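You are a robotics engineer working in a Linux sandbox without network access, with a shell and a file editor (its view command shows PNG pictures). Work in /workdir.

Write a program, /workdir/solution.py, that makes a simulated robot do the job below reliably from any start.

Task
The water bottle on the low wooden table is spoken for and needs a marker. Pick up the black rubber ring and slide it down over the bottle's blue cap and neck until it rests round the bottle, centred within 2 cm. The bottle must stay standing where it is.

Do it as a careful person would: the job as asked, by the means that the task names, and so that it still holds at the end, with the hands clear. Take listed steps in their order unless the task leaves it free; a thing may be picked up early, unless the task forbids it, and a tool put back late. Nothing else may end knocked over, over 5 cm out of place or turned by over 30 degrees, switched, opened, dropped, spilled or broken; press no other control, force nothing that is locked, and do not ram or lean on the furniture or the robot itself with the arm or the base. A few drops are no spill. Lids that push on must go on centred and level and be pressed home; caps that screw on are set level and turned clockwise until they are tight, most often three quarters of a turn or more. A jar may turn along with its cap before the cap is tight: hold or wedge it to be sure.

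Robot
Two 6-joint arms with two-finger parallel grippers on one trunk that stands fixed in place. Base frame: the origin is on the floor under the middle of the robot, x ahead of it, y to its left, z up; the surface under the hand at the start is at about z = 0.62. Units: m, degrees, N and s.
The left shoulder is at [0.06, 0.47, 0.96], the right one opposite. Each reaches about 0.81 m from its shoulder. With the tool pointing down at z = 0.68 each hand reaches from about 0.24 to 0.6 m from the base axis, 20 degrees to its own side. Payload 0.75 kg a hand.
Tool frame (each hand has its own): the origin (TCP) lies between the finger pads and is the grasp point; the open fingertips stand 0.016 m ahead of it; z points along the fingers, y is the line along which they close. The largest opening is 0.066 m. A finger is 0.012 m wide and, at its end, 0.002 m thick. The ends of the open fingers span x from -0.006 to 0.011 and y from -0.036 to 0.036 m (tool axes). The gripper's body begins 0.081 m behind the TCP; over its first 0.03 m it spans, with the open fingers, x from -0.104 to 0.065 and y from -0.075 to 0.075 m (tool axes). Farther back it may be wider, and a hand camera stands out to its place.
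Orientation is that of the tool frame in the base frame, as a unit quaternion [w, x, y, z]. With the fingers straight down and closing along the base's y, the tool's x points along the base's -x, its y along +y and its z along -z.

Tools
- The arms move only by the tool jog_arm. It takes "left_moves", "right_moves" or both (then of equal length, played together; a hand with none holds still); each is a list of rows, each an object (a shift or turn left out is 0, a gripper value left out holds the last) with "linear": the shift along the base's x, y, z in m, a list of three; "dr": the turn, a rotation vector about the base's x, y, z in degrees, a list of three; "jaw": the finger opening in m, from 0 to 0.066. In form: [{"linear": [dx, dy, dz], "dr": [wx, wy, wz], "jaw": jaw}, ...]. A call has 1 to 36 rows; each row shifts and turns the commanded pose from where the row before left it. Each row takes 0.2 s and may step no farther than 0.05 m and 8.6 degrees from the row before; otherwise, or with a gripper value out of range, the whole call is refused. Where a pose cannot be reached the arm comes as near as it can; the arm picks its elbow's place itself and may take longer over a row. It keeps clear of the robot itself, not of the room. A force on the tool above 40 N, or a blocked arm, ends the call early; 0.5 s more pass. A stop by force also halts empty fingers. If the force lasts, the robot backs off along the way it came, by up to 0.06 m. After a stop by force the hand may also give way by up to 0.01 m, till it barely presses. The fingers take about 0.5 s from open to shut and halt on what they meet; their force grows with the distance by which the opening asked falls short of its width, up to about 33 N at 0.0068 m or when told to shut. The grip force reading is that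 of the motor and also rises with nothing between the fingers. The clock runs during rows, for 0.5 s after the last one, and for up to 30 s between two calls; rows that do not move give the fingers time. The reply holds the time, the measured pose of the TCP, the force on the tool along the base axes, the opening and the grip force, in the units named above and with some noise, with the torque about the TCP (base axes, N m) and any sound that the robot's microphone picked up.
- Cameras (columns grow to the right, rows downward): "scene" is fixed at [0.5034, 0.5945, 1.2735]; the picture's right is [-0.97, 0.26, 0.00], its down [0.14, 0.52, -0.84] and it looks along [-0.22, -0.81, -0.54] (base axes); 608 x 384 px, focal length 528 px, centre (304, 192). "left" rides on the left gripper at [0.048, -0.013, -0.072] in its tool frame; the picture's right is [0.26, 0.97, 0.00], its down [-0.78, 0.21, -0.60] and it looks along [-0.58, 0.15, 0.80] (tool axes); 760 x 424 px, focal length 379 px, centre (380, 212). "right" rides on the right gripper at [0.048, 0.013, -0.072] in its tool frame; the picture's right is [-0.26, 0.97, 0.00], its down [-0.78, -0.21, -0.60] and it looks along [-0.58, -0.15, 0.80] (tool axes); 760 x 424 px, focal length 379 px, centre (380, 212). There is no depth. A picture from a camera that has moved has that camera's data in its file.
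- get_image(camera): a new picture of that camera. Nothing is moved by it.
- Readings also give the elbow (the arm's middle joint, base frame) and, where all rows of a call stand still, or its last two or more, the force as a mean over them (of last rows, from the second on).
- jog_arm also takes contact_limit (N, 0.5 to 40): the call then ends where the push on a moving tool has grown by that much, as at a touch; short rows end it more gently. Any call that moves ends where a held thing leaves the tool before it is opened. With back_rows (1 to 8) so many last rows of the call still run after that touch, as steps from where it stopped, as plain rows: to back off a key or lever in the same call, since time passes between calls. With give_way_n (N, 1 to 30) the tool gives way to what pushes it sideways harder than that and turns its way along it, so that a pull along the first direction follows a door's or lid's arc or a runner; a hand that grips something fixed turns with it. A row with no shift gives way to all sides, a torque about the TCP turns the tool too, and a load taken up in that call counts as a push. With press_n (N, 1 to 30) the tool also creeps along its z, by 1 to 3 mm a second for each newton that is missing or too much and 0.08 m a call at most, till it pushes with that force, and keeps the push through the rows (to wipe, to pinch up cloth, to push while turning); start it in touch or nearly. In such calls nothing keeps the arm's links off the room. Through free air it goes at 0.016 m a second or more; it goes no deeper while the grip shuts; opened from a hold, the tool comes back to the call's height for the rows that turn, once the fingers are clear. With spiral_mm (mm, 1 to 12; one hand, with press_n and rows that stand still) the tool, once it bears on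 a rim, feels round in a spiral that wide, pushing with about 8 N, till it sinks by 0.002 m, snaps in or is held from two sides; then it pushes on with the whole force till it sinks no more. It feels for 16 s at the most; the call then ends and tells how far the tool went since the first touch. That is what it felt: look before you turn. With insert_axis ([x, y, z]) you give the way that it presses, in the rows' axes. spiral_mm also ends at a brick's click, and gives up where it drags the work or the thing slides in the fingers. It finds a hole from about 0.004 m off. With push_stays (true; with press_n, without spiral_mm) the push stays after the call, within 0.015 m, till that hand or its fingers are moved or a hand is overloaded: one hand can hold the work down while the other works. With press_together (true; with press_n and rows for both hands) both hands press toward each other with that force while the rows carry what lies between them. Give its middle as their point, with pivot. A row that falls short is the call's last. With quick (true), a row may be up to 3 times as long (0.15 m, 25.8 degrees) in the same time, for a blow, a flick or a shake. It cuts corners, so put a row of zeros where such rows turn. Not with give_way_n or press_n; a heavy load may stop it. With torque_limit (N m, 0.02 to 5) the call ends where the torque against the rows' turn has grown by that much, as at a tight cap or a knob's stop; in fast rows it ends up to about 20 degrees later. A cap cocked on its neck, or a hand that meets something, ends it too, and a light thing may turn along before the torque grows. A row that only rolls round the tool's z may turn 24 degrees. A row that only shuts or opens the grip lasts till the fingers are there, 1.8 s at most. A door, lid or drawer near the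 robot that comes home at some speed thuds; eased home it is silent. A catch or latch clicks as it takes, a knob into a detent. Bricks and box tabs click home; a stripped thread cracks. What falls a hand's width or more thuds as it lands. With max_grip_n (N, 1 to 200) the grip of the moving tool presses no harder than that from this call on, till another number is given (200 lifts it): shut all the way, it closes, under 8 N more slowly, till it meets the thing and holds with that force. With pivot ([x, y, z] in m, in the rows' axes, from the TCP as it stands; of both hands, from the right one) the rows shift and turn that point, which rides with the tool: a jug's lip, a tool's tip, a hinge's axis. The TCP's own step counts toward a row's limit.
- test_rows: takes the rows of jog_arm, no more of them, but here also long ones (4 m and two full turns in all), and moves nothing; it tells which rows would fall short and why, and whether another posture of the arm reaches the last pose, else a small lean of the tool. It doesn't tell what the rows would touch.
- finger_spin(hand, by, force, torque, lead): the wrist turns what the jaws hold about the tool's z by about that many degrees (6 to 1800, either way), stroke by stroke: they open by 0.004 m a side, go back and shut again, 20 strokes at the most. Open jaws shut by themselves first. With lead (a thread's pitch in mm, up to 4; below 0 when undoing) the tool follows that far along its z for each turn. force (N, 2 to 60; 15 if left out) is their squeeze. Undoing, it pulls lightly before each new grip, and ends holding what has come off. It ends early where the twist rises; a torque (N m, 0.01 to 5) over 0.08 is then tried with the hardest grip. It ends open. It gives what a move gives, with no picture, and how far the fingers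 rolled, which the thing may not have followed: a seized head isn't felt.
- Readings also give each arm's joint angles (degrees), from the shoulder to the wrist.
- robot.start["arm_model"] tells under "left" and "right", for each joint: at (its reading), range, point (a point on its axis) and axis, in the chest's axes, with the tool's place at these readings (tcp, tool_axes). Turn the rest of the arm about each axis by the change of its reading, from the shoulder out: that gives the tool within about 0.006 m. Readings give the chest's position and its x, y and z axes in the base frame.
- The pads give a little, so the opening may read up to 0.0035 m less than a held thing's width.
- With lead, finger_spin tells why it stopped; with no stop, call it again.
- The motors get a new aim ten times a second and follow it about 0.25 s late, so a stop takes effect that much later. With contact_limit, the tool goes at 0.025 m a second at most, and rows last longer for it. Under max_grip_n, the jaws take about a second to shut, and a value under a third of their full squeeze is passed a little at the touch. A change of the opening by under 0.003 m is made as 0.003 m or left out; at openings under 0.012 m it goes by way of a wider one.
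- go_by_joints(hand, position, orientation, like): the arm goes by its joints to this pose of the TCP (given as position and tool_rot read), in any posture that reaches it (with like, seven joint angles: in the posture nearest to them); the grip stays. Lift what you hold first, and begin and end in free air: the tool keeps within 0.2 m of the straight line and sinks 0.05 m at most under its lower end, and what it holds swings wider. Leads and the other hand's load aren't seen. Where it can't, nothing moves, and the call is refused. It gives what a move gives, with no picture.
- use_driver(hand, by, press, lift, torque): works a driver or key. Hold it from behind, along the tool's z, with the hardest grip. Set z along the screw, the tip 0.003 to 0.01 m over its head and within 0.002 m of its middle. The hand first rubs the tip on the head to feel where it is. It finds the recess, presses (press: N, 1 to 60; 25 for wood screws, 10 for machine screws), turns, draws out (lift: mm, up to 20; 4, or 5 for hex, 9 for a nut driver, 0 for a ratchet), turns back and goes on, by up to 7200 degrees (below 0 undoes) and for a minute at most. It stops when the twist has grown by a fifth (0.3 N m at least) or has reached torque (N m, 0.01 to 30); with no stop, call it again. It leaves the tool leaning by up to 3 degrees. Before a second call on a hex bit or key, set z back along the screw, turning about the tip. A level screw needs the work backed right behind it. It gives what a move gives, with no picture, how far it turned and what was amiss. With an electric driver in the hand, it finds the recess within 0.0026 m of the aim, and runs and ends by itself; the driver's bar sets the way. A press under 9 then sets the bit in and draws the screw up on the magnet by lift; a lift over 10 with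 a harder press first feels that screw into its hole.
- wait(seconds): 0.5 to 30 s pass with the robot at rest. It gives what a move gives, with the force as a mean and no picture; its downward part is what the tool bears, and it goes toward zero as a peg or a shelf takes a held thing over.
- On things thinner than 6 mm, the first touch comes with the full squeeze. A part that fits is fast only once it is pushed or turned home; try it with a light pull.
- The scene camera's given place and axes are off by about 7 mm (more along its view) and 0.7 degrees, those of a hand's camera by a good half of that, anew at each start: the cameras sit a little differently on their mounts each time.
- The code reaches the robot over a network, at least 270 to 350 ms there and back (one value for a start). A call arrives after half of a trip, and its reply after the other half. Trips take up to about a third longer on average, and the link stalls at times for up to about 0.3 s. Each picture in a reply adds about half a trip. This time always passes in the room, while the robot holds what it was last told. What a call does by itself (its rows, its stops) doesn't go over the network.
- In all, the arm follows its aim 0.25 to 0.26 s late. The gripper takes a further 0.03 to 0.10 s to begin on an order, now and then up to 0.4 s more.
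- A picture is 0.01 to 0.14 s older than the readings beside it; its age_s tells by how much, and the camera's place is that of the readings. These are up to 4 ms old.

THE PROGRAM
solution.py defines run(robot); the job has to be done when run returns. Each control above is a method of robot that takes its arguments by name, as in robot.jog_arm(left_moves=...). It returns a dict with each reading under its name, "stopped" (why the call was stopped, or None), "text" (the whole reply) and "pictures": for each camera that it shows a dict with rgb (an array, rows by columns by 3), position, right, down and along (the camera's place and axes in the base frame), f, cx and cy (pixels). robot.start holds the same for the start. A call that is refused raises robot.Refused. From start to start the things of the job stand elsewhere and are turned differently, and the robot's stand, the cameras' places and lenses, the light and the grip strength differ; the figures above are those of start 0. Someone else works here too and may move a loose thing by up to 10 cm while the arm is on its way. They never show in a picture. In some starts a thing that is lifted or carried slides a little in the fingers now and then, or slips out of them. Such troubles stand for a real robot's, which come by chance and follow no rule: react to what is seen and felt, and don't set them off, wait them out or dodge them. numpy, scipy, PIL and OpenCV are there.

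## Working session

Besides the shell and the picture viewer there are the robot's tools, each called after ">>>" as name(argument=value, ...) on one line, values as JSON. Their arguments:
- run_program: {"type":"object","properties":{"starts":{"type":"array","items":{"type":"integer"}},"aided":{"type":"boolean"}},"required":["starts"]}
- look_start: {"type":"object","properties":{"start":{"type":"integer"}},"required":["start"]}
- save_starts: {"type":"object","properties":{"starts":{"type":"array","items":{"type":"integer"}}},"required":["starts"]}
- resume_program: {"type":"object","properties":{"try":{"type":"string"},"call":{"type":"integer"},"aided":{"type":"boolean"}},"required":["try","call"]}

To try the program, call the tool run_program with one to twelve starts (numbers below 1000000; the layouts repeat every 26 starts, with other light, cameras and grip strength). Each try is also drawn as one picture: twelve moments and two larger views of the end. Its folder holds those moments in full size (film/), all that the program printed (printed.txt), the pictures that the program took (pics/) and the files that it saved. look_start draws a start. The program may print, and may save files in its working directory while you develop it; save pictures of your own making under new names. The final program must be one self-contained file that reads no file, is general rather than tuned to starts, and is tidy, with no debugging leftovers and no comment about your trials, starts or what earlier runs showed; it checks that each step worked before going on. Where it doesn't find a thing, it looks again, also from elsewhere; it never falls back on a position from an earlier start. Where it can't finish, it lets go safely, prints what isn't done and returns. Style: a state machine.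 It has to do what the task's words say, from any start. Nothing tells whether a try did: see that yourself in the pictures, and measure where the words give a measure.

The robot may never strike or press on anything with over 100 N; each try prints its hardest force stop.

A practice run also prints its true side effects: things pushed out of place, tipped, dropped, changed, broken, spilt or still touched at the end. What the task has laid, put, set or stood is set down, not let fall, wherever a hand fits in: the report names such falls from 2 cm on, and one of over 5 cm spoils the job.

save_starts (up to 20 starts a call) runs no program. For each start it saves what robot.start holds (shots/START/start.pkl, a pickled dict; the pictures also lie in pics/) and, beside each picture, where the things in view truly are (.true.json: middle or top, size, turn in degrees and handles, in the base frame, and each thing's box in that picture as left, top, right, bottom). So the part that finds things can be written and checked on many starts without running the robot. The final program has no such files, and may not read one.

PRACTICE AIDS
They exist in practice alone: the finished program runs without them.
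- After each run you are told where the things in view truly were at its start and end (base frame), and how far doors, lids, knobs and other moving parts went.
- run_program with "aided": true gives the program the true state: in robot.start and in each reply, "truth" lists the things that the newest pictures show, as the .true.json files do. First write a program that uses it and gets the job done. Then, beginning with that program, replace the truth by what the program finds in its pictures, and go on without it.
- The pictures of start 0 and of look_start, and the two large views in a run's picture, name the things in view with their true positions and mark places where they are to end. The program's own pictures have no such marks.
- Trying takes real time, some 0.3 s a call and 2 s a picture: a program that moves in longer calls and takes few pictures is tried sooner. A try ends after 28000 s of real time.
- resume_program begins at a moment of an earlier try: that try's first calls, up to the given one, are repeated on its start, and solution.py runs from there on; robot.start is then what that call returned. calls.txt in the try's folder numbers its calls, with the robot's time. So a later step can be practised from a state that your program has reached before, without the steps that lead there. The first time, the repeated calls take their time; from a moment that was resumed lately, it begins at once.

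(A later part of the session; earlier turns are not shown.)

```bash
cd /workdir && cat runs/021_start13/printed.txt
```

```text
trial
     n 19 want [ 22.26  13.41 -12.     0.09  -2.04 -32.62] got [ 22.01  13.22 -12.55   0.66  -1.38 -33.  ] lead [ 0.42  0.74 -0.65 -0.66  0.04  0.08] err [0.05 0.3  4.39]
     n 1 want [-0.02  2.43  0.    0.   -0.16  0.  ] got [ 0.02  2.3  -0.06  0.01 -0.04 -0.3 ] lead [ 0.4   0.79 -0.59 -0.67  0.18  0.38] err [-0.51 -0.21  1.3 ]
     n 3 want [ 0.23 -0.91  3.45 -0.58 -4.66  0.68] got [ 0.14 -0.89  2.92 -0.08 -4.09  0.7 ] lead [ 0.4  -1.74  0.29 -0.8  -0.38  0.44] err [-0.57  1.15  2.5 ]
     n 1 want [-0.14  0.94  0.    0.   -0.04  0.  ] got [-0.31  0.79  0.69 -0.21 -0.41  0.1 ] lead [ 0.1   0.89 -0.39 -0.59  0.25  0.34] err [ 0.39 -3.01 -2.25]
  settle
     n 1 want [ 0.27  0.21  0.    0.   -0.64  0.  ] got [ 0.31  0.4  -0.04 -0.1  -0.25  0.  ] lead [ 0.32  0.64 -0.35 -0.5  -0.28  0.34] err [-0.89 -1.15 -1.24]
     n 1 want [-0.   -0.16  0.    0.   -0.34  0.  ] got [ 0.05 -0.27  0.   -0.02 -0.41  0.1 ] lead [ 0.27 -1.63 -0.36 -0.48 -0.05  0.24] err [-0.08  0.5   0.83]
     n 1 want [-0.05  0.    0.    0.    0.09  0.  ] got [-0.04 -0.04 -0.02  0.03  0.2   0.  ] lead [ 0.02 -1.59 -0.34 -0.5  -0.08  0.24] err [-0.31 -0.14  1.23]
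     n 1 want [-0.02  0.15  0.    0.   -0.12  0.  ] got [-0.15  0.32  0.07  0.08 -0.23 -0.2 ] lead [ 0.16  0.55 -0.41 -0.58  0.03  0.44] err [ 0.54 -0.56 -1.66]
     n 1 want [ 0.1  -0.21  0.    0.    0.02  0.  ] got [ 0.02 -0.02 -0.06  0.11  0.34 -0.1 ] lead [ 0.42 -1.86 -0.35 -0.69 -0.31  0.54] err [-0.41 -1.   -1.15]
     n 1 want [ 0.03 -0.15  0.    0.   -0.24  0.  ] got [0. 0. 0. 0. 0. 0.] lead [ 0.45 -2.   -0.35 -0.69 -0.25  0.54] err [-0.41 -1.   -1.15]
     n 1 want [ 0.03 -0.15  0.    0.   -0.24  0.  ] got [ 0.   -0.2  -0.06 -0.1  -0.04  0.1 ] lead [ 0.48 -1.95 -0.29 -0.59 -0.45  0.44] err [ 0.25 -0.65  0.73]
     n 1 want [ 0.07  0.    0.    0.   -0.1   0.  ] got [ 0.21 -0.18 -0.15 -0.1  -0.07  0.2 ] lead [ 0.35 -1.77 -0.14 -0.49 -0.48  0.24] err [-0.06  1.13  2.92]
     n 1 want [-0.09  0.37  0.    0.    0.14  0.  ] got [-0.19  0.02  0.22  0.2  -0.37 -0.2 ] lead [ 0.21  0.96 -0.36 -0.7   0.47  0.44] err [0.71 0.77 1.62]
     n 1 want [0.01 0.2  0.   0.   0.22 0.  ] got [0.   0.13 0.03 0.   0.01 0.  ] lead [ 0.2   0.99 -0.39 -0.7   0.48  0.44] err [0.48 0.54 0.43]
  press
     n 1 want [0.01 0.49 0.   0.   0.06 0.  ] got [-0.08  0.58  0.03  0.01  0.24 -0.1 ] lead [ 0.28  0.76 -0.43 -0.71  0.3   0.54] err [-0.05 -1.15 -0.84]
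     n 1 want [ 0.08  0.    0.    0.   -0.25  0.  ] got [-0.03  0.17 -0.06 -0.11 -0.23  0.  ] lead [ 0.46  0.59 -0.37 -0.59 -0.32  0.54] err [ 1.08 -0.74 -1.94]
     n 1 want [ 0.16 -0.24  0.    0.    0.08  0.  ] got [ 0.09 -0.34  0.01  0.09 -0.09  0.1 ] lead [ 0.54 -1.74 -0.38 -0.69  0.34  0.44] err [0.65 0.39 0.73]
     n 1 want [0.04 0.   0.   0.   0.19 0.  ] got [ 0.04 -0.34  0.26  0.02 -0.06  0.  ] lead [ 0.46 -1.4  -0.65 -0.7   0.58  0.44] err [-0.14 -0.09  2.13]
     n 1 want [-0.01  0.27  0.    0.   -0.11  0.  ] got [ 0.1   0.18 -0.01 -0.2  -0.79  0.2 ] lead [ 0.37  0.88 -0.64 -0.5   0.37  0.24] err [1.51 2.22 0.7 ]
     n 1 want [-0.01  0.    0.    0.    0.71  0.  ] got [0.02 0.18 0.   0.01 0.21 0.  ] lead [ 0.34  0.7  -0.64 -0.51  0.67  0.24] err [ 0.74  1.53 -0.79]
     n 1 want [-0.04  0.    0.    0.    0.45  0.  ] got [-0.03 -0.01  0.02 -0.01  0.42  0.  ] lead [ 0.16  0.71 -0.66 -0.5   0.49  0.24] err [-0.02  0.04 -0.77]
trial
     n 5 want [-0.05 -2.19 -3.88 -0.2   5.23 -0.35] got [-0.21 -2.11 -3.9   0.2   5.46 -0.6 ] lead [ 0.32 -1.86 -0.65 -0.69  0.13  0.18] err [-0.63 -0.57 -0.58]
     n 1 want [-0.02  1.8   0.    0.   -0.43  0.  ] got [-0.05  2.17 -0.04 -0.12 -0.46 -0.2 ] lead [ 0.28  0.48 -0.61 -0.57  0.04  0.38] err [ 0.43 -0.55 -2.82]
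     n 2 want [ 0.21 -1.07  2.9  -0.27 -3.8   0.45] got [ 0.22 -0.91  2.63 -0.09 -3.52  0.3 ] lead [ 0.45 -1.98  0.36 -0.72 -0.25  0.59] err [-0.46  0.63  0.11]
     n 1 want [-0.09  0.64  0.    0.   -0.08  0.  ] got [-0.03  0.67  0.46 -0.17 -0.42  0.2 ] lead [ 0.21  0.59 -0.1  -0.55  0.2   0.39] err [-0.64 -1.06 -2.56]
  settle
     n 1 want [ 0.01  0.17  0.    0.   -0.37  0.  ] got [-0.02  0.14  0.01 -0.01 -0.11  0.  ] lead [ 0.23  0.64 -0.11 -0.54 -0.2   0.39] err [-0.35 -0.97  0.24]
     n 1 want [ 0.04  0.    0.    0.   -0.26  0.  ] got [0.   0.11 0.01 0.   0.   0.  ] lead [ 0.49  0.53 -0.12 -0.54 -0.36  0.39] err [-0.47 -1.1  -0.65]
     n 1 want [ 0.03  0.    0.    0.   -0.31  0.  ] got [ 0.03  0.05 -0.03  0.21 -0.3   0.  ] lead [ 0.49  0.48 -0.09 -0.75 -0.37  0.39] err [-0.57  0.5  -0.97]
     n 1 want [-0.09  0.    0.    0.    0.02  0.  ] got [-0.06  0.02  0.03 -0.12 -0.48  0.  ] lead [ 0.2   0.46 -0.12 -0.63  0.11  0.39] err [ 1.13  1.28 -1.29]
     n 1 want [ 0.02 -0.16  0.    0.    0.49  0.  ] got [-0.07 -0.1  -0.02  0.01  0.69 -0.1 ] lead [ 0.27 -1.98 -0.1  -0.64 -0.08  0.49] err [ 0.13 -0.95 -0.36]
     n 1 want [ 0.08  0.    0.    0.   -0.18  0.  ] got [ 0.08 -0.12 -0.02 -0.11 -0.41  0.1 ] lead [ 0.48 -1.85 -0.08 -0.54 -0.04  0.39] err [0.94 0.66 0.71]
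     n 1 want [0.05 0.   0.   0.   0.29 0.  ] got [-0.01 -0.13  0.05 -0.01  0.    0.  ] lead [ 0.53 -1.73 -0.13 -0.53  0.28  0.39] err [0.96 0.48 1.52]
     n 1 want [0.06 0.19 0.   0.   0.2  0.  ] got [ 0.12  0.08  0.08  0.01  0.19 -0.1 ] lead [ 0.47  0.74 -0.21 -0.54  0.29  0.49] err [-0.59  0.09  0.53]
     n 1 want [-0.07  0.    0.    0.   -0.07  0.  ] got [-0.    0.26 -0.   -0.    0.01  0.2 ] lead [ 0.15  0.47 -0.2  -0.54 -0.21  0.29] err [-0.74 -0.16 -1.56]
     n 1 want [-0.06 -0.2   0.    0.   -0.1   0.  ] got [-0.15 -0.38  0.01 -0.02 -0.31 -0.2 ] lead [ 0.24 -1.77 -0.21 -0.52 -0.    0.49] err [1.17 0.29 1.41]
  press
     n 1 want [0.1  0.61 0.   0.   0.09 0.  ] got [ 0.07  0.79  0.02  0.03 -0.18  0.1 ] lead [ 0.5   0.51 -0.23 -0.55  0.44  0.39] err [ 0.47  0.45 -1.56]
     n 1 want [ 0.01 -0.19  0.    0.    0.23  0.  ] got [ 0.03 -0.08 -0.02  0.07  0.48 -0.1 ] lead [ 0.47 -1.95 -0.21 -0.62  0.18  0.49] err [-0.92 -0.53 -0.74]
     n 1 want [-0.05  0.    0.    0.   -0.26  0.  ] got [-0.   -0.05  0.   -0.   -0.42  0.  ] lead [ 0.17 -1.9  -0.21 -0.62  0.11  0.49] err [ 0.06  0.78 -0.36]
     n 1 want [-0.05  0.    0.    0.    0.17  0.  ] got [-0.02 -0.17 -0.01  0.03  0.22  0.  ] lead [ 0.14 -1.72 -0.2  -0.65  0.13  0.49] err [-0.25  0.27  1.13]
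     n 1 want [-0.04  0.14  0.    0.   -0.02  0.  ] got [-0.04  0.23  0.1  -0.12 -0.02  0.1 ] lead [ 0.17  0.5  -0.3  -0.54  0.15  0.39] err [-0.08 -0.71 -1.15]
     n 1 want [ 0.04 -0.15  0.    0.   -0.12  0.  ] got [ 0.09 -0.05  0.01  0.1  -0.27  0.  ] lead [ 0.44 -2.   -0.3  -0.63  0.19  0.39] err [-0.34  0.78 -0.77]
     n 1 want [-0.09  0.    0.    0.    0.11  0.  ] got [-0.01 -0.14 -0.02 -0.01 -0.04  0.  ] lead [ 0.09 -1.86 -0.29 -0.63  0.3   0.39] err [-0.02  1.02  0.43]
     n 1 want [-0.08  0.    0.    0.    0.21  0.  ] got [-0.11 -0.01 -0.   -0.    0.    0.  ] lead [ 0.12 -1.85 -0.28 -0.63  0.52  0.39] err [0.68 0.52 0.53]
     n 1 want [0.03 0.   0.   0.   0.22 0.  ] got [-0.03 -0.03 -0.    0.09  0.01  0.  ] lead [ 0.53 -1.82 -0.28 -0.71  0.72  0.39] err [0.66 0.55 0.82]
     n 1 want [0.03 0.   0.   0.   0.22 0.  ] got [-0.01 -0.09  0.04 -0.    0.62 -0.2 ] lead [ 0.56 -1.72 -0.32 -0.71  0.32  0.59] err [-0.72 -1.48  1.45]
trial
     n 5 want [ 0.66 -2.69 -2.66 -0.17  4.24  0.69] got [ 0.91 -2.72 -2.55 -0.4   3.97  0.9 ] lead [ 0.31 -1.94 -0.75 -0.42  0.53  0.32] err [-0.61  1.11 -0.31]
     n 1 want [-0.14  1.84  0.    0.   -0.07  0.  ] got [-0.36  1.73  0.05  0.22 -0.28 -0.2 ] lead [ 0.36  0.64 -0.81 -0.64  0.45  0.52] err [ 0.99 -0.28  0.56]
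     n 1 want [ 0.12  1.19  0.    0.   -0.12  0.  ] got [-0.01  1.02  0.01 -0.   -0.21  0.  ] lead [ 0.5   0.77 -0.81 -0.63  0.45  0.52] err [ 1.06 -0.37  1.31]
     n 2 want [ 0.13 -1.24  3.22  0.01 -4.1  -0.01] got [ 0.02 -1.22  3.18  0.11 -3.41  0.  ] lead [ 0.61 -1.98  0.29 -0.74 -0.28  0.52] err [-1.03 -2.23  0.03]
  settle
     n 1 want [ 0.06  0.5   0.    0.   -0.77  0.  ] got [ 0.14  0.47  0.52 -0.13 -1.18  0.1 ] lead [ 0.53  0.72 -0.22 -0.62  0.41  0.42] err [-0.87 -0.9  -2.38]
     n 1 want [-0.02 -0.3   0.    0.   -0.25  0.  ] got [ 0.06 -0.23 -0.07 -0.07 -0.01  0.1 ] lead [ 0.19 -2.03 -0.16 -0.54  0.01  0.32] err [-0.7  -0.25 -0.19]
     n 1 want [-0.05  0.    0.    0.   -0.16  0.  ] got [-0.01  0.   -0.01 -0.   -0.01  0.  ] lead [ 0.14 -2.04 -0.15 -0.54 -0.15  0.32] err [-0.6  -0.25 -0.19]
     n 1 want [-0.04  0.    0.    0.   -0.15  0.  ] got [0. 0. 0. 0. 0. 0.] lead [ 0.1  -2.04 -0.15 -0.54 -0.3   0.32] err [-0.6  -0.25 -0.19]
     n 1 want [-0.04  0.    0.    0.   -0.15  0.  ] got [-0.11 -0.21 -0.02  0.2  -0.47 -0.2 ] lead [ 0.17 -1.83 -0.12 -0.74  0.03  0.52] err [0.78 1.35 1.57]
     n 1 want [-0.02  0.2   0.    0.    0.36  0.  ] got [-0.06  0.48  0.04 -0.08 -0.01 -0.1 ] lead [ 0.25  0.43 -0.17 -0.65  0.5   0.62] err [ 1.01  0.31 -2.5 ]
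     n 1 want [ 0.08 -0.31  0.    0.    0.31  0.  ] got [ 0.03 -0.29 -0.07 -0.03  0.35  0.1 ] lead [ 0.51 -2.02 -0.1  -0.62  0.41  0.52] err [ 0.5  -0.09  0.2 ]
     n 1 want [0.06 0.   0.   0.   0.06 0.  ] got [0. 0. 0. 0. 0. 0.] lead [ 0.55 -2.02 -0.1  -0.62  0.36  0.52] err [ 0.5  -0.09  0.2 ]
     n 1 want [0.06 0.   0.   0.   0.06 0.  ] got [ 0.04 -0.14  0.01  0.02  0.02  0.  ] lead [ 0.57 -1.88 -0.1  -0.64  0.39  0.52] err [0.23 0.13 1.29]
     n 1 want [0.01 0.16 0.   0.   0.02 0.  ] got [ 0.16  0.18  0.11 -0.12 -0.08  0.  ] lead [ 0.41  0.52 -0.22 -0.52  0.47  0.52] err [-0.77  0.27 -0.7 ]
  press
     n 1 want [-0.1   0.35  0.    0.   -0.16  0.  ] got [-0.01  0.22 -0.03 -0.   -0.23  0.  ] lead [ 0.14  0.66 -0.19 -0.52  0.19  0.52] err [-0.27  0.87  1.2 ]
     n 1 want [-0.09  0.15  0.    0.    0.1   0.  ] got [ 0.03  0.08  0.05  0.01 -0.05  0.2 ] lead [ 0.03  0.68 -0.24 -0.53  0.51  0.32] err [-0.58  0.87  0.3 ]
     n 1 want [-0.12  0.    0.    0.    0.1   0.  ] got [-0.08  0.   -0.01  0.01 -0.01  0.  ] lead [-0.02  0.68 -0.24 -0.54  0.61  0.32] err [-0.09  0.57  0.3 ]
     n 1 want [-0.05  0.    0.    0.    0.11  0.  ] got [0. 0. 0. 0. 0. 0.] lead [ 0.03  0.68 -0.24 -0.54  0.72  0.32] err [-0.09  0.57  0.3 ]
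     n 1 want [-0.05  0.    0.    0.    0.11  0.  ] got [-0.12  0.23  0.12 -0.01  0.5  -0.1 ] lead [ 0.1   0.45 -0.35 -0.54  0.33  0.42] err [-0.93 -2.22 -2.06]
     n 1 want [ 0.07 -0.27  0.    0.   -0.54  0.  ] got [ 0.15 -0.22 -0.02  0.22 -0.3  -0.2 ] lead [ 0.46 -2.07 -0.34 -0.76 -0.08  0.62] err [-1.67  0.13 -0.28]
     n 1 want [-0.18  0.    0.    0.   -0.23  0.  ] got [-0.15 -0.28 -0.01 -0.22 -0.12  0.1 ] lead [ 0.06 -1.79 -0.33 -0.53 -0.1   0.52] err [ 0.43 -0.41  2.  ]
     n 1 want [ 0.07  0.25  0.    0.   -0.09  0.  ] got [ 0.11  0.22  0.02  0.   -0.39  0.2 ] lead [ 0.46  0.68 -0.35 -0.54  0.25  0.32] err [0.35 1.03 0.1 ]
     n 1 want [-0.04  0.    0.    0.    0.28  0.  ] got [-0.12  0.18 -0.02 -0.01  0.3  -0.1 ] lead [ 0.16  0.5  -0.33 -0.53  0.32  0.42] err [ 0.47 -0.58 -1.29]
     n 1 want [ 0.09 -0.16  0.    0.   -0.    0.  ] got [ 0.12 -0.02 -0.12  0.01  0.39  0.1 ] lead [ 0.44 -2.19 -0.21 -0.54 -0.07  0.32] err [-0.77 -0.64 -0.48]
trial
     n 5 want [-0.64 -0.97 -5.78  0.11  6.17 -0.77] got [-0.63 -0.98 -6.02  0.19  6.07 -0.7 ] lead [ 0.11 -2.18 -0.46 -0.72  0.42  0.01] err [0.58 1.45 1.29]
     n 1 want [-0.05  2.    0.    0.    0.18  0.  ] got [-0.03  2.34  0.   -0.17  0.08 -0.1 ] lead [ 0.1   0.33 -0.46 -0.55  0.49  0.11] err [ 0.32 -0.43 -2.69]
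     n 2 want [ 0.02 -1.18  3.11  0.1  -4.02  0.03] got [-0.13 -1.19  3.36  0.19 -4.09 -0.3 ] lead [ 0.23 -2.12  0.12 -0.74  0.23  0.41] err [ 0.1  -1.37 -1.2 ]
     n 1 want [ 0.11  0.47  0.    0.   -0.39  0.  ] got [ 0.23  0.5   0.12 -0.19 -0.28  0.  ] lead [ 0.33  0.43 -0.   -0.55  0.1   0.41] err [-0.9  -0.68 -0.88]
  settle
     n 1 want [-0.04  0.38  0.    0.   -0.38  0.  ] got [-0.    0.45  0.02 -0.   -0.31  0.  ] lead [ 0.07  0.38 -0.02 -0.55  0.07  0.41] err [-0.53 -0.22 -0.67]
     n 1 want [-0.04  0.    0.    0.   -0.13  0.  ] got [0. 0. 0. 0. 0. 0.] lead [ 0.03  0.38 -0.02 -0.55 -0.03  0.41] err [-0.53 -0.22 -0.67]
     n 1 want [-0.04  0.    0.    0.   -0.13  0.  ] got [ 0.    0.09 -0.01 -0.   -0.    0.  ] lead [-0.    0.29 -0.01 -0.55 -0.16  0.41] err [-0.54 -0.24 -1.36]
     n 1 want [-0.04 -0.17  0.    0.   -0.09  0.  ] got [-0.19 -0.3  -0.    0.   -0.4  -0.1 ] lead [ 0.15 -1.99 -0.01 -0.55  0.16  0.51] err [1.77 0.32 1.  ]
     n 1 want [0.15 0.13 0.   0.   0.31 0.  ] got [0.15 0.42 0.   0.08 0.4  0.2 ] lead [ 0.38  0.12 -0.02 -0.63  0.39  0.31] err [-0.59 -0.35 -2.36]
     n 1 want [-0.03 -0.29  0.    0.   -0.09  0.  ] got [-0.   -0.14 -0.04 -0.1  -0.03  0.  ] lead [ 0.1  -2.2   0.02 -0.53  0.08  0.31] err [-0.02 -0.2  -1.07]
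     n 1 want [ 0.01 -0.13  0.    0.   -0.01  0.  ] got [0. 0. 0. 0. 0. 0.] lead [ 0.1  -2.27  0.02 -0.53  0.08  0.31] err [-0.02 -0.2  -1.07]
     n 1 want [ 0.01 -0.13  0.    0.   -0.01  0.  ] got [ 0.   -0.06 -0.01 -0.    0.02  0.  ] lead [ 0.1  -2.35  0.02 -0.53  0.06  0.31] err [-0.01 -0.19 -0.58]
  press
     n 1 want [ 0.01  0.36  0.    0.   -0.14  0.  ] got [-0.1   0.32  0.05  0.1  -0.3   0.  ] lead [ 0.2   0.27 -0.02 -0.63  0.26  0.31] err [ 0.63 -0.01  0.04]
     n 1 want [0.06 0.   0.   0.   0.1  0.  ] got [-0.01  0.03 -0.01 -0.    0.03  0.  ] lead [ 0.45  0.24 -0.01 -0.63  0.5   0.31] err [ 0.63 -0.11 -0.17]
     n 1 want [0.07 0.   0.   0.   0.08 0.  ] got [ 0.04  0.   -0.01  0.02 -0.01  0.  ] lead [ 0.48  0.23 -0.01 -0.65  0.58  0.31] err [ 0.33  0.19 -0.17]
     n 1 want [0.02 0.   0.   0.   0.09 0.  ] got [0. 0. 0. 0. 0. 0.] lead [ 0.48  0.23 -0.01 -0.65  0.68  0.31] err [ 0.33  0.19 -0.17]
     n 1 want [0.02 0.   0.   0.   0.09 0.  ] got [ 0.08  0.06  0.02 -0.01  0.33  0.1 ] lead [ 0.4   0.17 -0.03 -0.64  0.43  0.21] err [-1.03 -0.6  -0.75]
     n 1 want [-0.06  0.    0.    0.   -0.29  0.  ] got [-0.04  0.01  0.02 -0.12 -0.19 -0.  ] lead [ 0.12  0.16 -0.05 -0.53  0.09  0.21] err [-0.08 -0.58 -0.96]
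     n 1 want [ 0.03  0.    0.    0.   -0.14  0.  ] got [ 0.04  0.02 -0.04  0.02 -0.04  0.1 ] lead [ 0.43  0.14 -0.01 -0.54  0.04  0.11] err [-0.18 -0.07 -0.96]
trial
     n 20 want [ -0.63  23.74 -46.47   0.08  -0.21   1.46] got [ -0.58  24.32 -47.02   0.21   0.07   1.3 ] lead [ 0.07 -0.33 -0.1  -0.75  0.15  0.57] err [-0.54  0.96 -3.29]
     n 1 want [-0.09  1.04  0.    0.   -0.02  0.  ] got [-0.02  1.15  0.06 -0.11 -0.27  0.3 ] lead [ 0.03 -0.2  -0.16 -0.64  0.42  0.27] err [ 0.    0.62 -1.24]
     n 1 want [-0.03  0.69  0.    0.    0.    0.  ] got [-0.    0.59  0.32 -0.   -0.36  0.  ] lead [-0.   -0.05 -0.49 -0.64  0.79  0.27] err [-0.08  0.41 -0.48]
     n 1 want [-0.03  0.4   0.    0.   -0.02  0.  ] got [-0.    0.43 -0.16 -0.    0.1  -0.1 ] lead [-0.02 -0.12 -0.32 -0.64  0.68  0.37] err [-0.16  0.2   0.61]
  settle
     n 1 want [-0.02  0.42  0.    0.   -0.09  0.  ] got [-0.01  0.48 -0.09 -0.   -0.02  0.  ] lead [-0.03 -0.17 -0.23 -0.63  0.01  0.37] err [-0.1   0.05 -0.12]
  press
     n 2 want [-0.01 -3.58  8.09 -0.01 -7.03 -0.04] got [-0.07 -3.19  8.33  0.11 -7.12  0.1 ] lead [ 0.03 -2.89  0.2  -0.74  0.1   0.27] err [-0.4  -1.01 -5.9 ]
     n 1 want [ 0.03 -0.51  0.    0.   -0.13  0.  ] got [ 0.16 -0.34  0.18 -0.08 -0.41  0.  ] lead [ 0.31 -2.9   0.02 -0.66  0.37  0.27] err [-0.89  0.81 -2.67]
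     n 1 want [-0.11 -0.25  0.    0.    0.11  0.  ] got [-0.04 -0.01  0.02 -0.01  0.03 -0.1 ] lead [-0.05 -3.07  0.01 -0.65  0.36  0.37] err [-0.58  0.4  -2.67]
     n 1 want [-0.06 -0.25  0.    0.    0.07  0.  ] got [-0.09 -0.09 -0.75  0.    0.85 -0.1 ] lead [ 0.   -3.22  0.75 -0.65 -0.42  0.47] err [ 0.13 -0.29  2.13]
     n 1 want [ 0.03  0.2   0.    0.   -0.1   0.  ] got [ 0.07 -0.03  1.47  0.09 -0.72  0.2 ] lead [ 0.32 -0.08 -0.72 -0.74  0.87  0.27] err [-2.52 -2.03 -6.32]
     n 1 want [-0.07 -0.48  0.    0.   -0.73  0.  ] got [-0.01 -0.46 -0.62 -0.1  -0.23 -0.1 ] lead [-0.07 -3.08 -0.11 -0.64  0.13  0.37] err [0.01 0.63 3.27]
     n 1 want [-0.03  0.28  0.    0.    0.06  0.  ] got [-0.11  0.03  0.38 -0.   -0.89  0.1 ] lead [ 0.   -0.05 -0.48 -0.64  0.81  0.27] err [2.   1.24 1.69]
     n 1 want [0.08 0.07 0.   0.   0.61 0.  ] got [ 0.21  0.3  -0.18 -0.1   0.48  0.  ] lead [ 0.2  -0.27 -0.31 -0.54  0.28  0.27] err [-0.4   1.39 -1.14]
     n 1 want [-0.1  -0.14  0.    0.    0.29  0.  ] got [-0.02 -0.21 -0.23  0.09  0.12  0.  ] lead [-0.08 -3.01 -0.07 -0.64  0.29  0.27] err [-0.06  1.98  2.57]
     n 1 want [-0.11  0.18  0.    0.    0.39  0.  ] got [-0.23  0.05  0.72  0.22 -0.1  -0.2 ] lead [ 0.04 -0.15 -0.79 -0.85  0.71  0.47] err [ 0.01 -1.05 -2.57]
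trial
     n 5 want [  0.42   2.91 -13.02  -0.34  10.22   0.36] got [  0.46   2.38 -11.87  -0.31   9.45   0.5 ] lead [ 0.21  0.37 -1.57 -0.54  1.29  0.36] err [-0.67  0.03 -0.57]
     n 1 want [-0.05  1.31  0.    0.   -0.27  0.  ] got [-0.11  0.96 -0.1   0.4  -0.34 -0.  ] lead [ 0.08  0.46 -1.46 -0.94  0.79  0.36] err [-0.25  0.97  4.71]
     n 1 want [-0.07  1.21  0.    0.   -0.03  0.  ] got [-0.09  1.1   0.18 -0.1  -0.33 -0.  ] lead [ 0.08  0.43 -1.64 -0.84  1.12  0.36] err [0.71 0.03 0.55]
     n 1 want [0.05 0.49 0.   0.   0.01 0.  ] got [-0.02  1.2  -1.54 -0.    0.85 -0.  ] lead [ 0.29 -0.32 -0.1  -0.84  0.27  0.36] err [1.32 0.5  0.82]
  settle
     n 1 want [0.07 0.4  0.   0.   0.23 0.  ] got [ 0.03  0.44  0.4  -0.09  0.54  0.1 ] lead [ 0.33 -0.08 -0.51 -0.75  0.51  0.26] err [-0.89 -2.41 -3.45]
     n 1 want [ 0.07 -0.24  0.    0.   -0.61  0.  ] got [ 0.12  0.04 -1.04 -0.1   0.25  0.  ] lead [ 0.24 -3.32  0.53 -0.65 -0.1   0.26] err [-0.23  0.06  2.49]
     n 2 want [ 0.03 -4.13  9.01 -0.15 -7.34 -0.23] got [ 0.   -4.54  8.84  0.2  -7.14 -0.3 ] lead [ 0.28 -2.91  0.07 -0.85  0.27  0.56] err [-0.61  0.8   5.45]
     n 1 want [-0.09  0.49  0.    0.   -0.05  0.  ] got [-0.02  0.62  0.23 -0.31 -0.27  0.4 ] lead [ 0.01 -0.14 -0.17 -0.55  0.69  0.16] err [ 0.16 -0.36 -2.69]
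     n 1 want [ 0.03 -0.24  0.    0.    0.02  0.  ] got [-0.   -0.04 -1.1   0.1   1.13  0.  ] lead [ 0.29 -3.16  0.93 -0.65 -0.43  0.16] err [-0.16 -0.23  3.41]
     n 1 want [ 0.    0.32  0.    0.   -0.17  0.  ] got [ 0.01  0.24  1.3   0.   -0.32 -0.2 ] lead [ 0.28 -0.01 -0.37 -0.65  0.76  0.36] err [-2.46 -3.11 -7.36]
     n 1 want [-0.01 -0.55  0.    0.   -0.94  0.  ] got [-0.02 -0.6  -0.3   0.19 -0.8   0.  ] lead [ 0.3  -2.91 -0.07 -0.84  0.56  0.36] err [-0.12  0.8   2.45]
     n 1 want [-0.05  0.2   0.    0.    0.11  0.  ] got [-0.03  0.09  0.67 -0.01 -0.32 -0.1 ] lead [ 0.05  0.07 -0.74 -0.83  0.86  0.46] err [-0.59 -0.51 -2.58]
     n 1 want [-0.01 -0.21  0.    0.   -0.15  0.  ] got [-0.05  0.12 -1.15 -0.19  0.54  0.2 ] lead [ 0.11 -3.26  0.41 -0.65 -0.08  0.26] err [1.64 0.38 2.95]
     n 1 want [0.1  0.22 0.   0.   0.31 0.  ] got [-0.01  1.32 -0.83  0.1   1.25 -0.4 ] lead [ 0.37 -1.08  1.24 -0.74 -0.51  0.66] err [-0.27 -1.81 -8.25]
  press
     n 1 want [ 0.08 -0.38  0.    0.   -0.33  0.  ] got [-0.01  0.03  0.42  0.1   0.27  0.1 ] lead [ 0.45 -3.34  0.82 -0.84  0.02  0.56] err [-2.   -3.64 -8.2 ]
     n 1 want [ 0.05 -0.63  0.    0.   -0.94  0.  ] got [ 0.1  -0.38 -0.24 -0.1  -0.46  0.1 ] lead [ 0.4  -3.48  1.06 -0.74 -0.17  0.46] err [-0.92 -0.83 -1.84]
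     n 1 want [-0.02 -0.13  0.    0.   -0.3   0.  ] got [-0.11 -0.32  0.83  0.2  -0.45 -0.2 ] lead [ 0.15 -3.06  0.22 -0.94  0.28  0.66] err [-1.05 -2.   -3.04]
     n 1 want [ 0.03 -0.2   0.    0.   -0.57  0.  ] got [ 0.01 -0.   -0.63 -0.2  -0.13  0.1 ] lead [ 0.36 -3.34  0.85 -0.74 -0.21  0.56] err [ 1.01 -0.17  1.3 ]
     n 1 want [0.08 0.1  0.   0.   0.1  0.  ] got [ 0.07 -0.07  0.89 -0.11 -0.23  0.1 ] lead [ 0.36 -0.4  -0.03 -0.63  0.2   0.46] err [-0.68 -1.72 -3.43]
     n 1 want [ 0.04 -0.25  0.    0.   -0.42  0.  ] got [ 0.1  -0.73  0.22  0.1  -0.67  0.1 ] lead [ 0.3  -2.67 -0.25 -0.74  0.47  0.36] err [-0.51  1.07  4.24]
     n 1 want [-0.09  0.37  0.    0.    0.05  0.  ] got [-0.08 -0.    0.21  0.1  -0.59 -0.1 ] lead [ 0.1  -0.21 -0.46 -0.84  0.5   0.46] err [0.74 1.77 3.66]
     n 1 want [-0.04  0.27  0.    0.    0.46  0.  ] got [-0.08  0.03  0.1   0.01 -0.11 -0.1 ] lead [ 0.15 -0.03 -0.57 -0.85  0.73  0.56] err [1.44 1.26 2.87]
     n 1 want [0.04 0.19 0.   0.   0.48 0.  ] got [ 0.01  0.2  -0.24  0.    0.46  0.  ] lead [ 0.35 -0.04 -0.33 -0.85  0.48  0.56] err [0.77 0.55 1.54]
     n 1 want [0.02 0.11 0.   0.   0.22 0.  ] got [ 0.01 -0.02  0.04 -0.1  -0.04  0.  ] lead [ 0.36 -0.13 -0.37 -0.75  0.5   0.56] err [0.9  0.46 1.54]
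trial
     n 5 want [ 0.61 -1.56 -3.78 -0.44  5.54  0.57] got [ 0.38 -1.32 -4.43 -0.    5.58  0.5 ] lead [ 0.57 -3.1  -0.3  -0.96  0.47  0.49] err [1.79 0.86 1.55]
     n 1 want [0.08 1.43 0.   0.   0.33 0.  ] got [ 0.25  1.99 -1.07 -0.31  0.89  0.2 ] lead [ 0.31 -0.82  0.76 -0.65 -0.18  0.29] err [-0.16  1.12 -0.06]
     n 1 want [-0.07  0.79  0.    0.    0.07  0.  ] got [-0.01  0.5   0.48 -0.   -0.12 -0.  ] lead [ 0.07 -0.3   0.28 -0.64  0.24  0.29] err [-0.9  -0.18  0.4 ]
     n 2 want [-0.02 -3.12  7.52 -0.13 -6.69 -0.09] got [-0.08 -2.62  6.41  0.11 -5.47 -0.2 ] lead [ 0.16 -3.5   1.37 -0.75 -0.76  0.49] err [-0.53 -0.59  0.09]
  settle
     n 1 want [-0.01  0.4   0.    0.   -0.33  0.  ] got [-0.01 -0.03  1.25 -0.2  -0.84  0.  ] lead [ 0.17 -0.18  0.12 -0.55  0.37  0.49] err [-0.76 -2.32 -2.63]
     n 1 want [ 0.07 -0.16  0.    0.   -0.61  0.  ] got [ 0.08 -0.2  -0.2   0.12 -0.3  -0.2 ] lead [ 0.36 -3.26  0.32 -0.67 -0.14  0.69] err [-0.66  0.05  1.31]
     n 1 want [-0.05  0.13  0.    0.   -0.14  0.  ] got [-0.06  0.07 -0.17 -0.22  0.25  0.3 ] lead [ 0.14 -0.55  0.49 -0.45 -0.4   0.39] err [ 0.26 -0.99  1.4 ]
     n 1 want [ 0.07  0.15  0.    0.   -0.23  0.  ] got [-0.02  0.27 -0.2   0.39 -0.03 -0.3 ] lead [ 0.46 -0.7   0.69 -0.85 -0.51  0.69] err [-0.33  0.15 -0.3 ]
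     n 1 want [-0.03  0.    0.    0.   -0.02  0.  ] got [ 0.04  0.06  0.3  -0.19 -0.53 -0.  ] lead [ 0.06 -0.75  0.39 -0.66  0.02  0.69] err [ 0.24  0.65 -2.18]
     n 1 want [-0.02 -0.22  0.    0.    0.25  0.  ] got [-0.06 -0.45 -0.08 -0.12 -0.06  0.1 ] lead [ 0.12 -3.06  0.47 -0.54 -0.05  0.59] err [1.66 0.77 3.45]
     n 1 want [0.08 0.26 0.   0.   0.39 0.  ] got [-0.    0.01  0.63  0.2   0.02  0.  ] lead [ 0.45 -0.4  -0.15 -0.74  0.31  0.59] err [-0.29 -0.74 -0.79]
     n 1 want [ 0.02  0.    0.    0.   -0.22  0.  ] got [ 0.12  0.23 -0.59 -0.29  0.2   0.2 ] lead [ 0.33 -0.62  0.44 -0.45 -0.43  0.39] err [0.19 0.46 0.32]
     n 1 want [-0.01  0.    0.    0.    0.14  0.  ] got [-0.    0.04  0.23 -0.   -0.44  0.  ] lead [ 0.33 -0.66  0.21 -0.45  0.22  0.39] err [ 0.61  0.99 -1.07]
     n 1 want [-0.01 -0.14  0.    0.    0.37  0.  ] got [ 0.04 -0.35 -0.08  0.01  0.3   0.  ] lead [ 0.3  -2.93  0.29 -0.46  0.02  0.39] err [0.03 0.92 3.04]
  press
     n 1 want [-0.05  0.57  0.    0.    0.06  0.  ] got [-0.05  0.33  0.06  0.09 -0.1  -0.1 ] lead [ 0.14 -0.41  0.22 -0.54  0.02  0.49] err [0.09 0.59 2.51]
     n 1 want [-0.02  0.21  0.    0.    0.09  0.  ] got [-0.    0.04 -0.01 -0.   -0.03  0.  ] lead [ 0.11 -0.33  0.24 -0.54  0.15  0.49] err [0.18 0.69 2.22]
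     n 1 want [-0.02  0.18  0.    0.    0.14  0.  ] got [-0.04 -0.    0.07  0.02 -0.03  0.  ] lead [ 0.12 -0.15  0.17 -0.56  0.31  0.49] err [0.37 0.37 1.82]
     n 1 want [0.01 0.15 0.   0.   0.1  0.  ] got [-0.01  0.    0.29 -0.   -0.01  0.  ] lead [ 0.13  0.   -0.12 -0.56  0.43  0.49] err [-0.17 -0.5  -0.1 ]
     n 1 want [ 0.01  0.    0.    0.   -0.14  0.  ] got [-0.06  0.08  0.01  0.31 -0.08 -0.1 ] lead [ 0.19 -0.08 -0.13 -0.87 -0.09  0.59] err [-0.43 -0.15 -1.  ]
     n 1 want [-0.02 -0.08  0.    0.   -0.08  0.  ] got [-0.   -0.51 -0.01 -0.33 -0.3  -0.  ] lead [ 0.11 -2.58 -0.12 -0.54  0.16  0.59] err [1.47 0.48 5.25]
     n 1 want [0.08 0.44 0.   0.   0.24 0.  ] got [ 0.03  0.23 -0.08  0.11 -0.2   0.1 ] lead [ 0.42 -0.3  -0.04 -0.65  0.3   0.49] err [1.35 1.51 3.45]
     n 1 want [0.02 0.24 0.   0.   0.51 0.  ] got [ 0.01  0.15  0.    0.    0.33 -0.2 ] lead [ 0.41 -0.28 -0.05 -0.65  0.34  0.69] err [0.48 0.51 1.32]
     n 1 want [0.01 0.1  0.   0.   0.17 0.  ] got [0. 0. 0. 0. 0. 0.] lead [ 0.41 -0.22 -0.05 -0.65  0.32  0.69] err [0.48 0.51 1.32]
     n 1 want [0.01 0.1  0.   0.   0.17 0.  ] got [-0.01  0.14 -0.01 -0.1   0.37  0.  ] lead [ 0.42 -0.27 -0.04 -0.55  0.12  0.69] err [ 0.02 -0.93 -0.71]
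trial
     n 5 want [-0.42  0.22 -7.36  0.16  6.53 -0.22] got [-0.4   0.02 -6.55  0.8   5.93  0.1 ] lead [ 0.11 -0.1  -0.97 -0.34  0.74  0.59] err [-2.18  1.26 -2.37]
     n 1 want [-0.22  1.15  0.    0.   -0.24  0.  ] got [-0.17  1.37 -1.29  0.21  0.23 -0.  ] lead [ 0.07 -0.39  0.32 -0.54 -0.15  0.59] err [0.24 2.53 5.41]
     n 1 want [-0.12  1.23  0.    0.    0.41  0.  ] got [-0.19  1.13  0.67  0.1   0.66 -0.1 ] lead [ 0.16 -0.21 -0.35 -0.65  0.24  0.69] err [-1.56 -2.79 -3.53]
     n 1 want [ 0.04  0.23  0.    0.   -0.95  0.  ] got [ 0.01  0.47 -0.53  0.1  -0.12 -0.  ] lead [ 0.43 -0.48  0.18 -0.75 -0.51  0.69] err [-0.86 -1.14 -0.22]
  settle
     n 2 want [ 0.34 -3.22  7.49 -1.05 -6.87 -0.21] got [ 0.42 -2.54  6.53 -1.22 -5.9   0.1 ] lead [ 0.35 -3.44  1.49 -0.62 -0.96  0.59] err [-0.7  -0.3  -2.71]
     n 1 want [-0.03 -0.23  0.    0.   -0.12  0.  ] got [-0.03 -0.26  0.67  0.02 -0.2  -0.  ] lead [ 0.13 -3.13  0.82 -0.64 -0.2   0.59] err [-1.33 -1.65 -3.93]
     n 1 want [-0.01 -0.29  0.    0.   -0.51  0.  ] got [-0.09 -0.27 -0.03  0.3  -0.45 -0.1 ] lead [ 0.22 -3.17  0.85 -0.94 -0.3   0.69] err [-0.18 -0.05 -0.08]
  press
     n 1 want [-0.01  0.32  0.    0.   -0.13  0.  ] got [-0.   -0.01  0.81 -0.3  -0.38 -0.  ] lead [ 0.22 -0.34  0.04 -0.64 -0.02  0.69] err [-0.28 -1.99 -1.31]
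     n 1 want [ 0.09 -0.06  0.    0.   -0.48  0.  ] got [ 0.02 -0.31  0.09  0.1  -0.9   0.  ] lead [ 0.44 -2.9  -0.05 -0.75  0.3   0.69] err [1.19 0.87 2.86]
     n 1 want [0.04 0.21 0.   0.   0.34 0.  ] got [ 0.14 -0.02 -0.06 -0.32  0.15  0.2 ] lead [ 0.34 -0.44  0.01 -0.43  0.13  0.49] err [0.64 0.93 3.26]
     n 1 want [-0.    0.26  0.    0.    0.25  0.  ] got [ 0.01  0.02  0.66  0.1  -0.25 -0.2 ] lead [ 0.33 -0.2  -0.65 -0.53  0.56  0.69] err [-0.66 -0.06 -0.97]
     n 1 want [-0.04  0.    0.    0.   -0.13  0.  ] got [-0.05  0.06 -0.45  0.19 -0.08 -0.1 ] lead [ 0.14 -0.26 -0.2  -0.72  0.08  0.79] err [0.38 1.47 1.37]
     n 1 want [-0.05  0.07  0.    0.    0.38  0.  ] got [-0.06  0.03 -0.07  0.01  0.06 -0.  ] lead [ 0.14 -0.62 -0.13 -0.73  0.38  0.79] err [0.88 1.16 1.46]
     n 1 want [0.   0.08 0.   0.   0.39 0.  ] got [-0.03 -0.04  0.32 -0.11  0.05  0.2 ] lead [ 0.17 -0.51 -0.45 -0.62  0.7   0.59] err [ 0.65 -0.31 -0.26]
     n 1 want [0.06 0.   0.   0.   0.04 0.  ] got [-0.01  0.02 -0.04  0.13  0.06  0.  ] lead [ 0.42 -0.54 -0.42 -0.75  0.64  0.59] err [ 0.33 -0.19 -0.37]
     n 1 want [0.03 0.   0.   0.   0.01 0.  ] got [0. 0. 0. 0. 0. 0.] lead [ 0.46 -0.54 -0.42 -0.75  0.64  0.59] err [ 0.33 -0.19 -0.37]
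     n 1 want [0.03 0.   0.   0.   0.01 0.  ] got [0.11 0.01 0.01 0.   0.   0.1 ] lead [ 0.38 -0.55 -0.42 -0.75  0.64  0.49] err [-0.68  0.51 -0.57]
```

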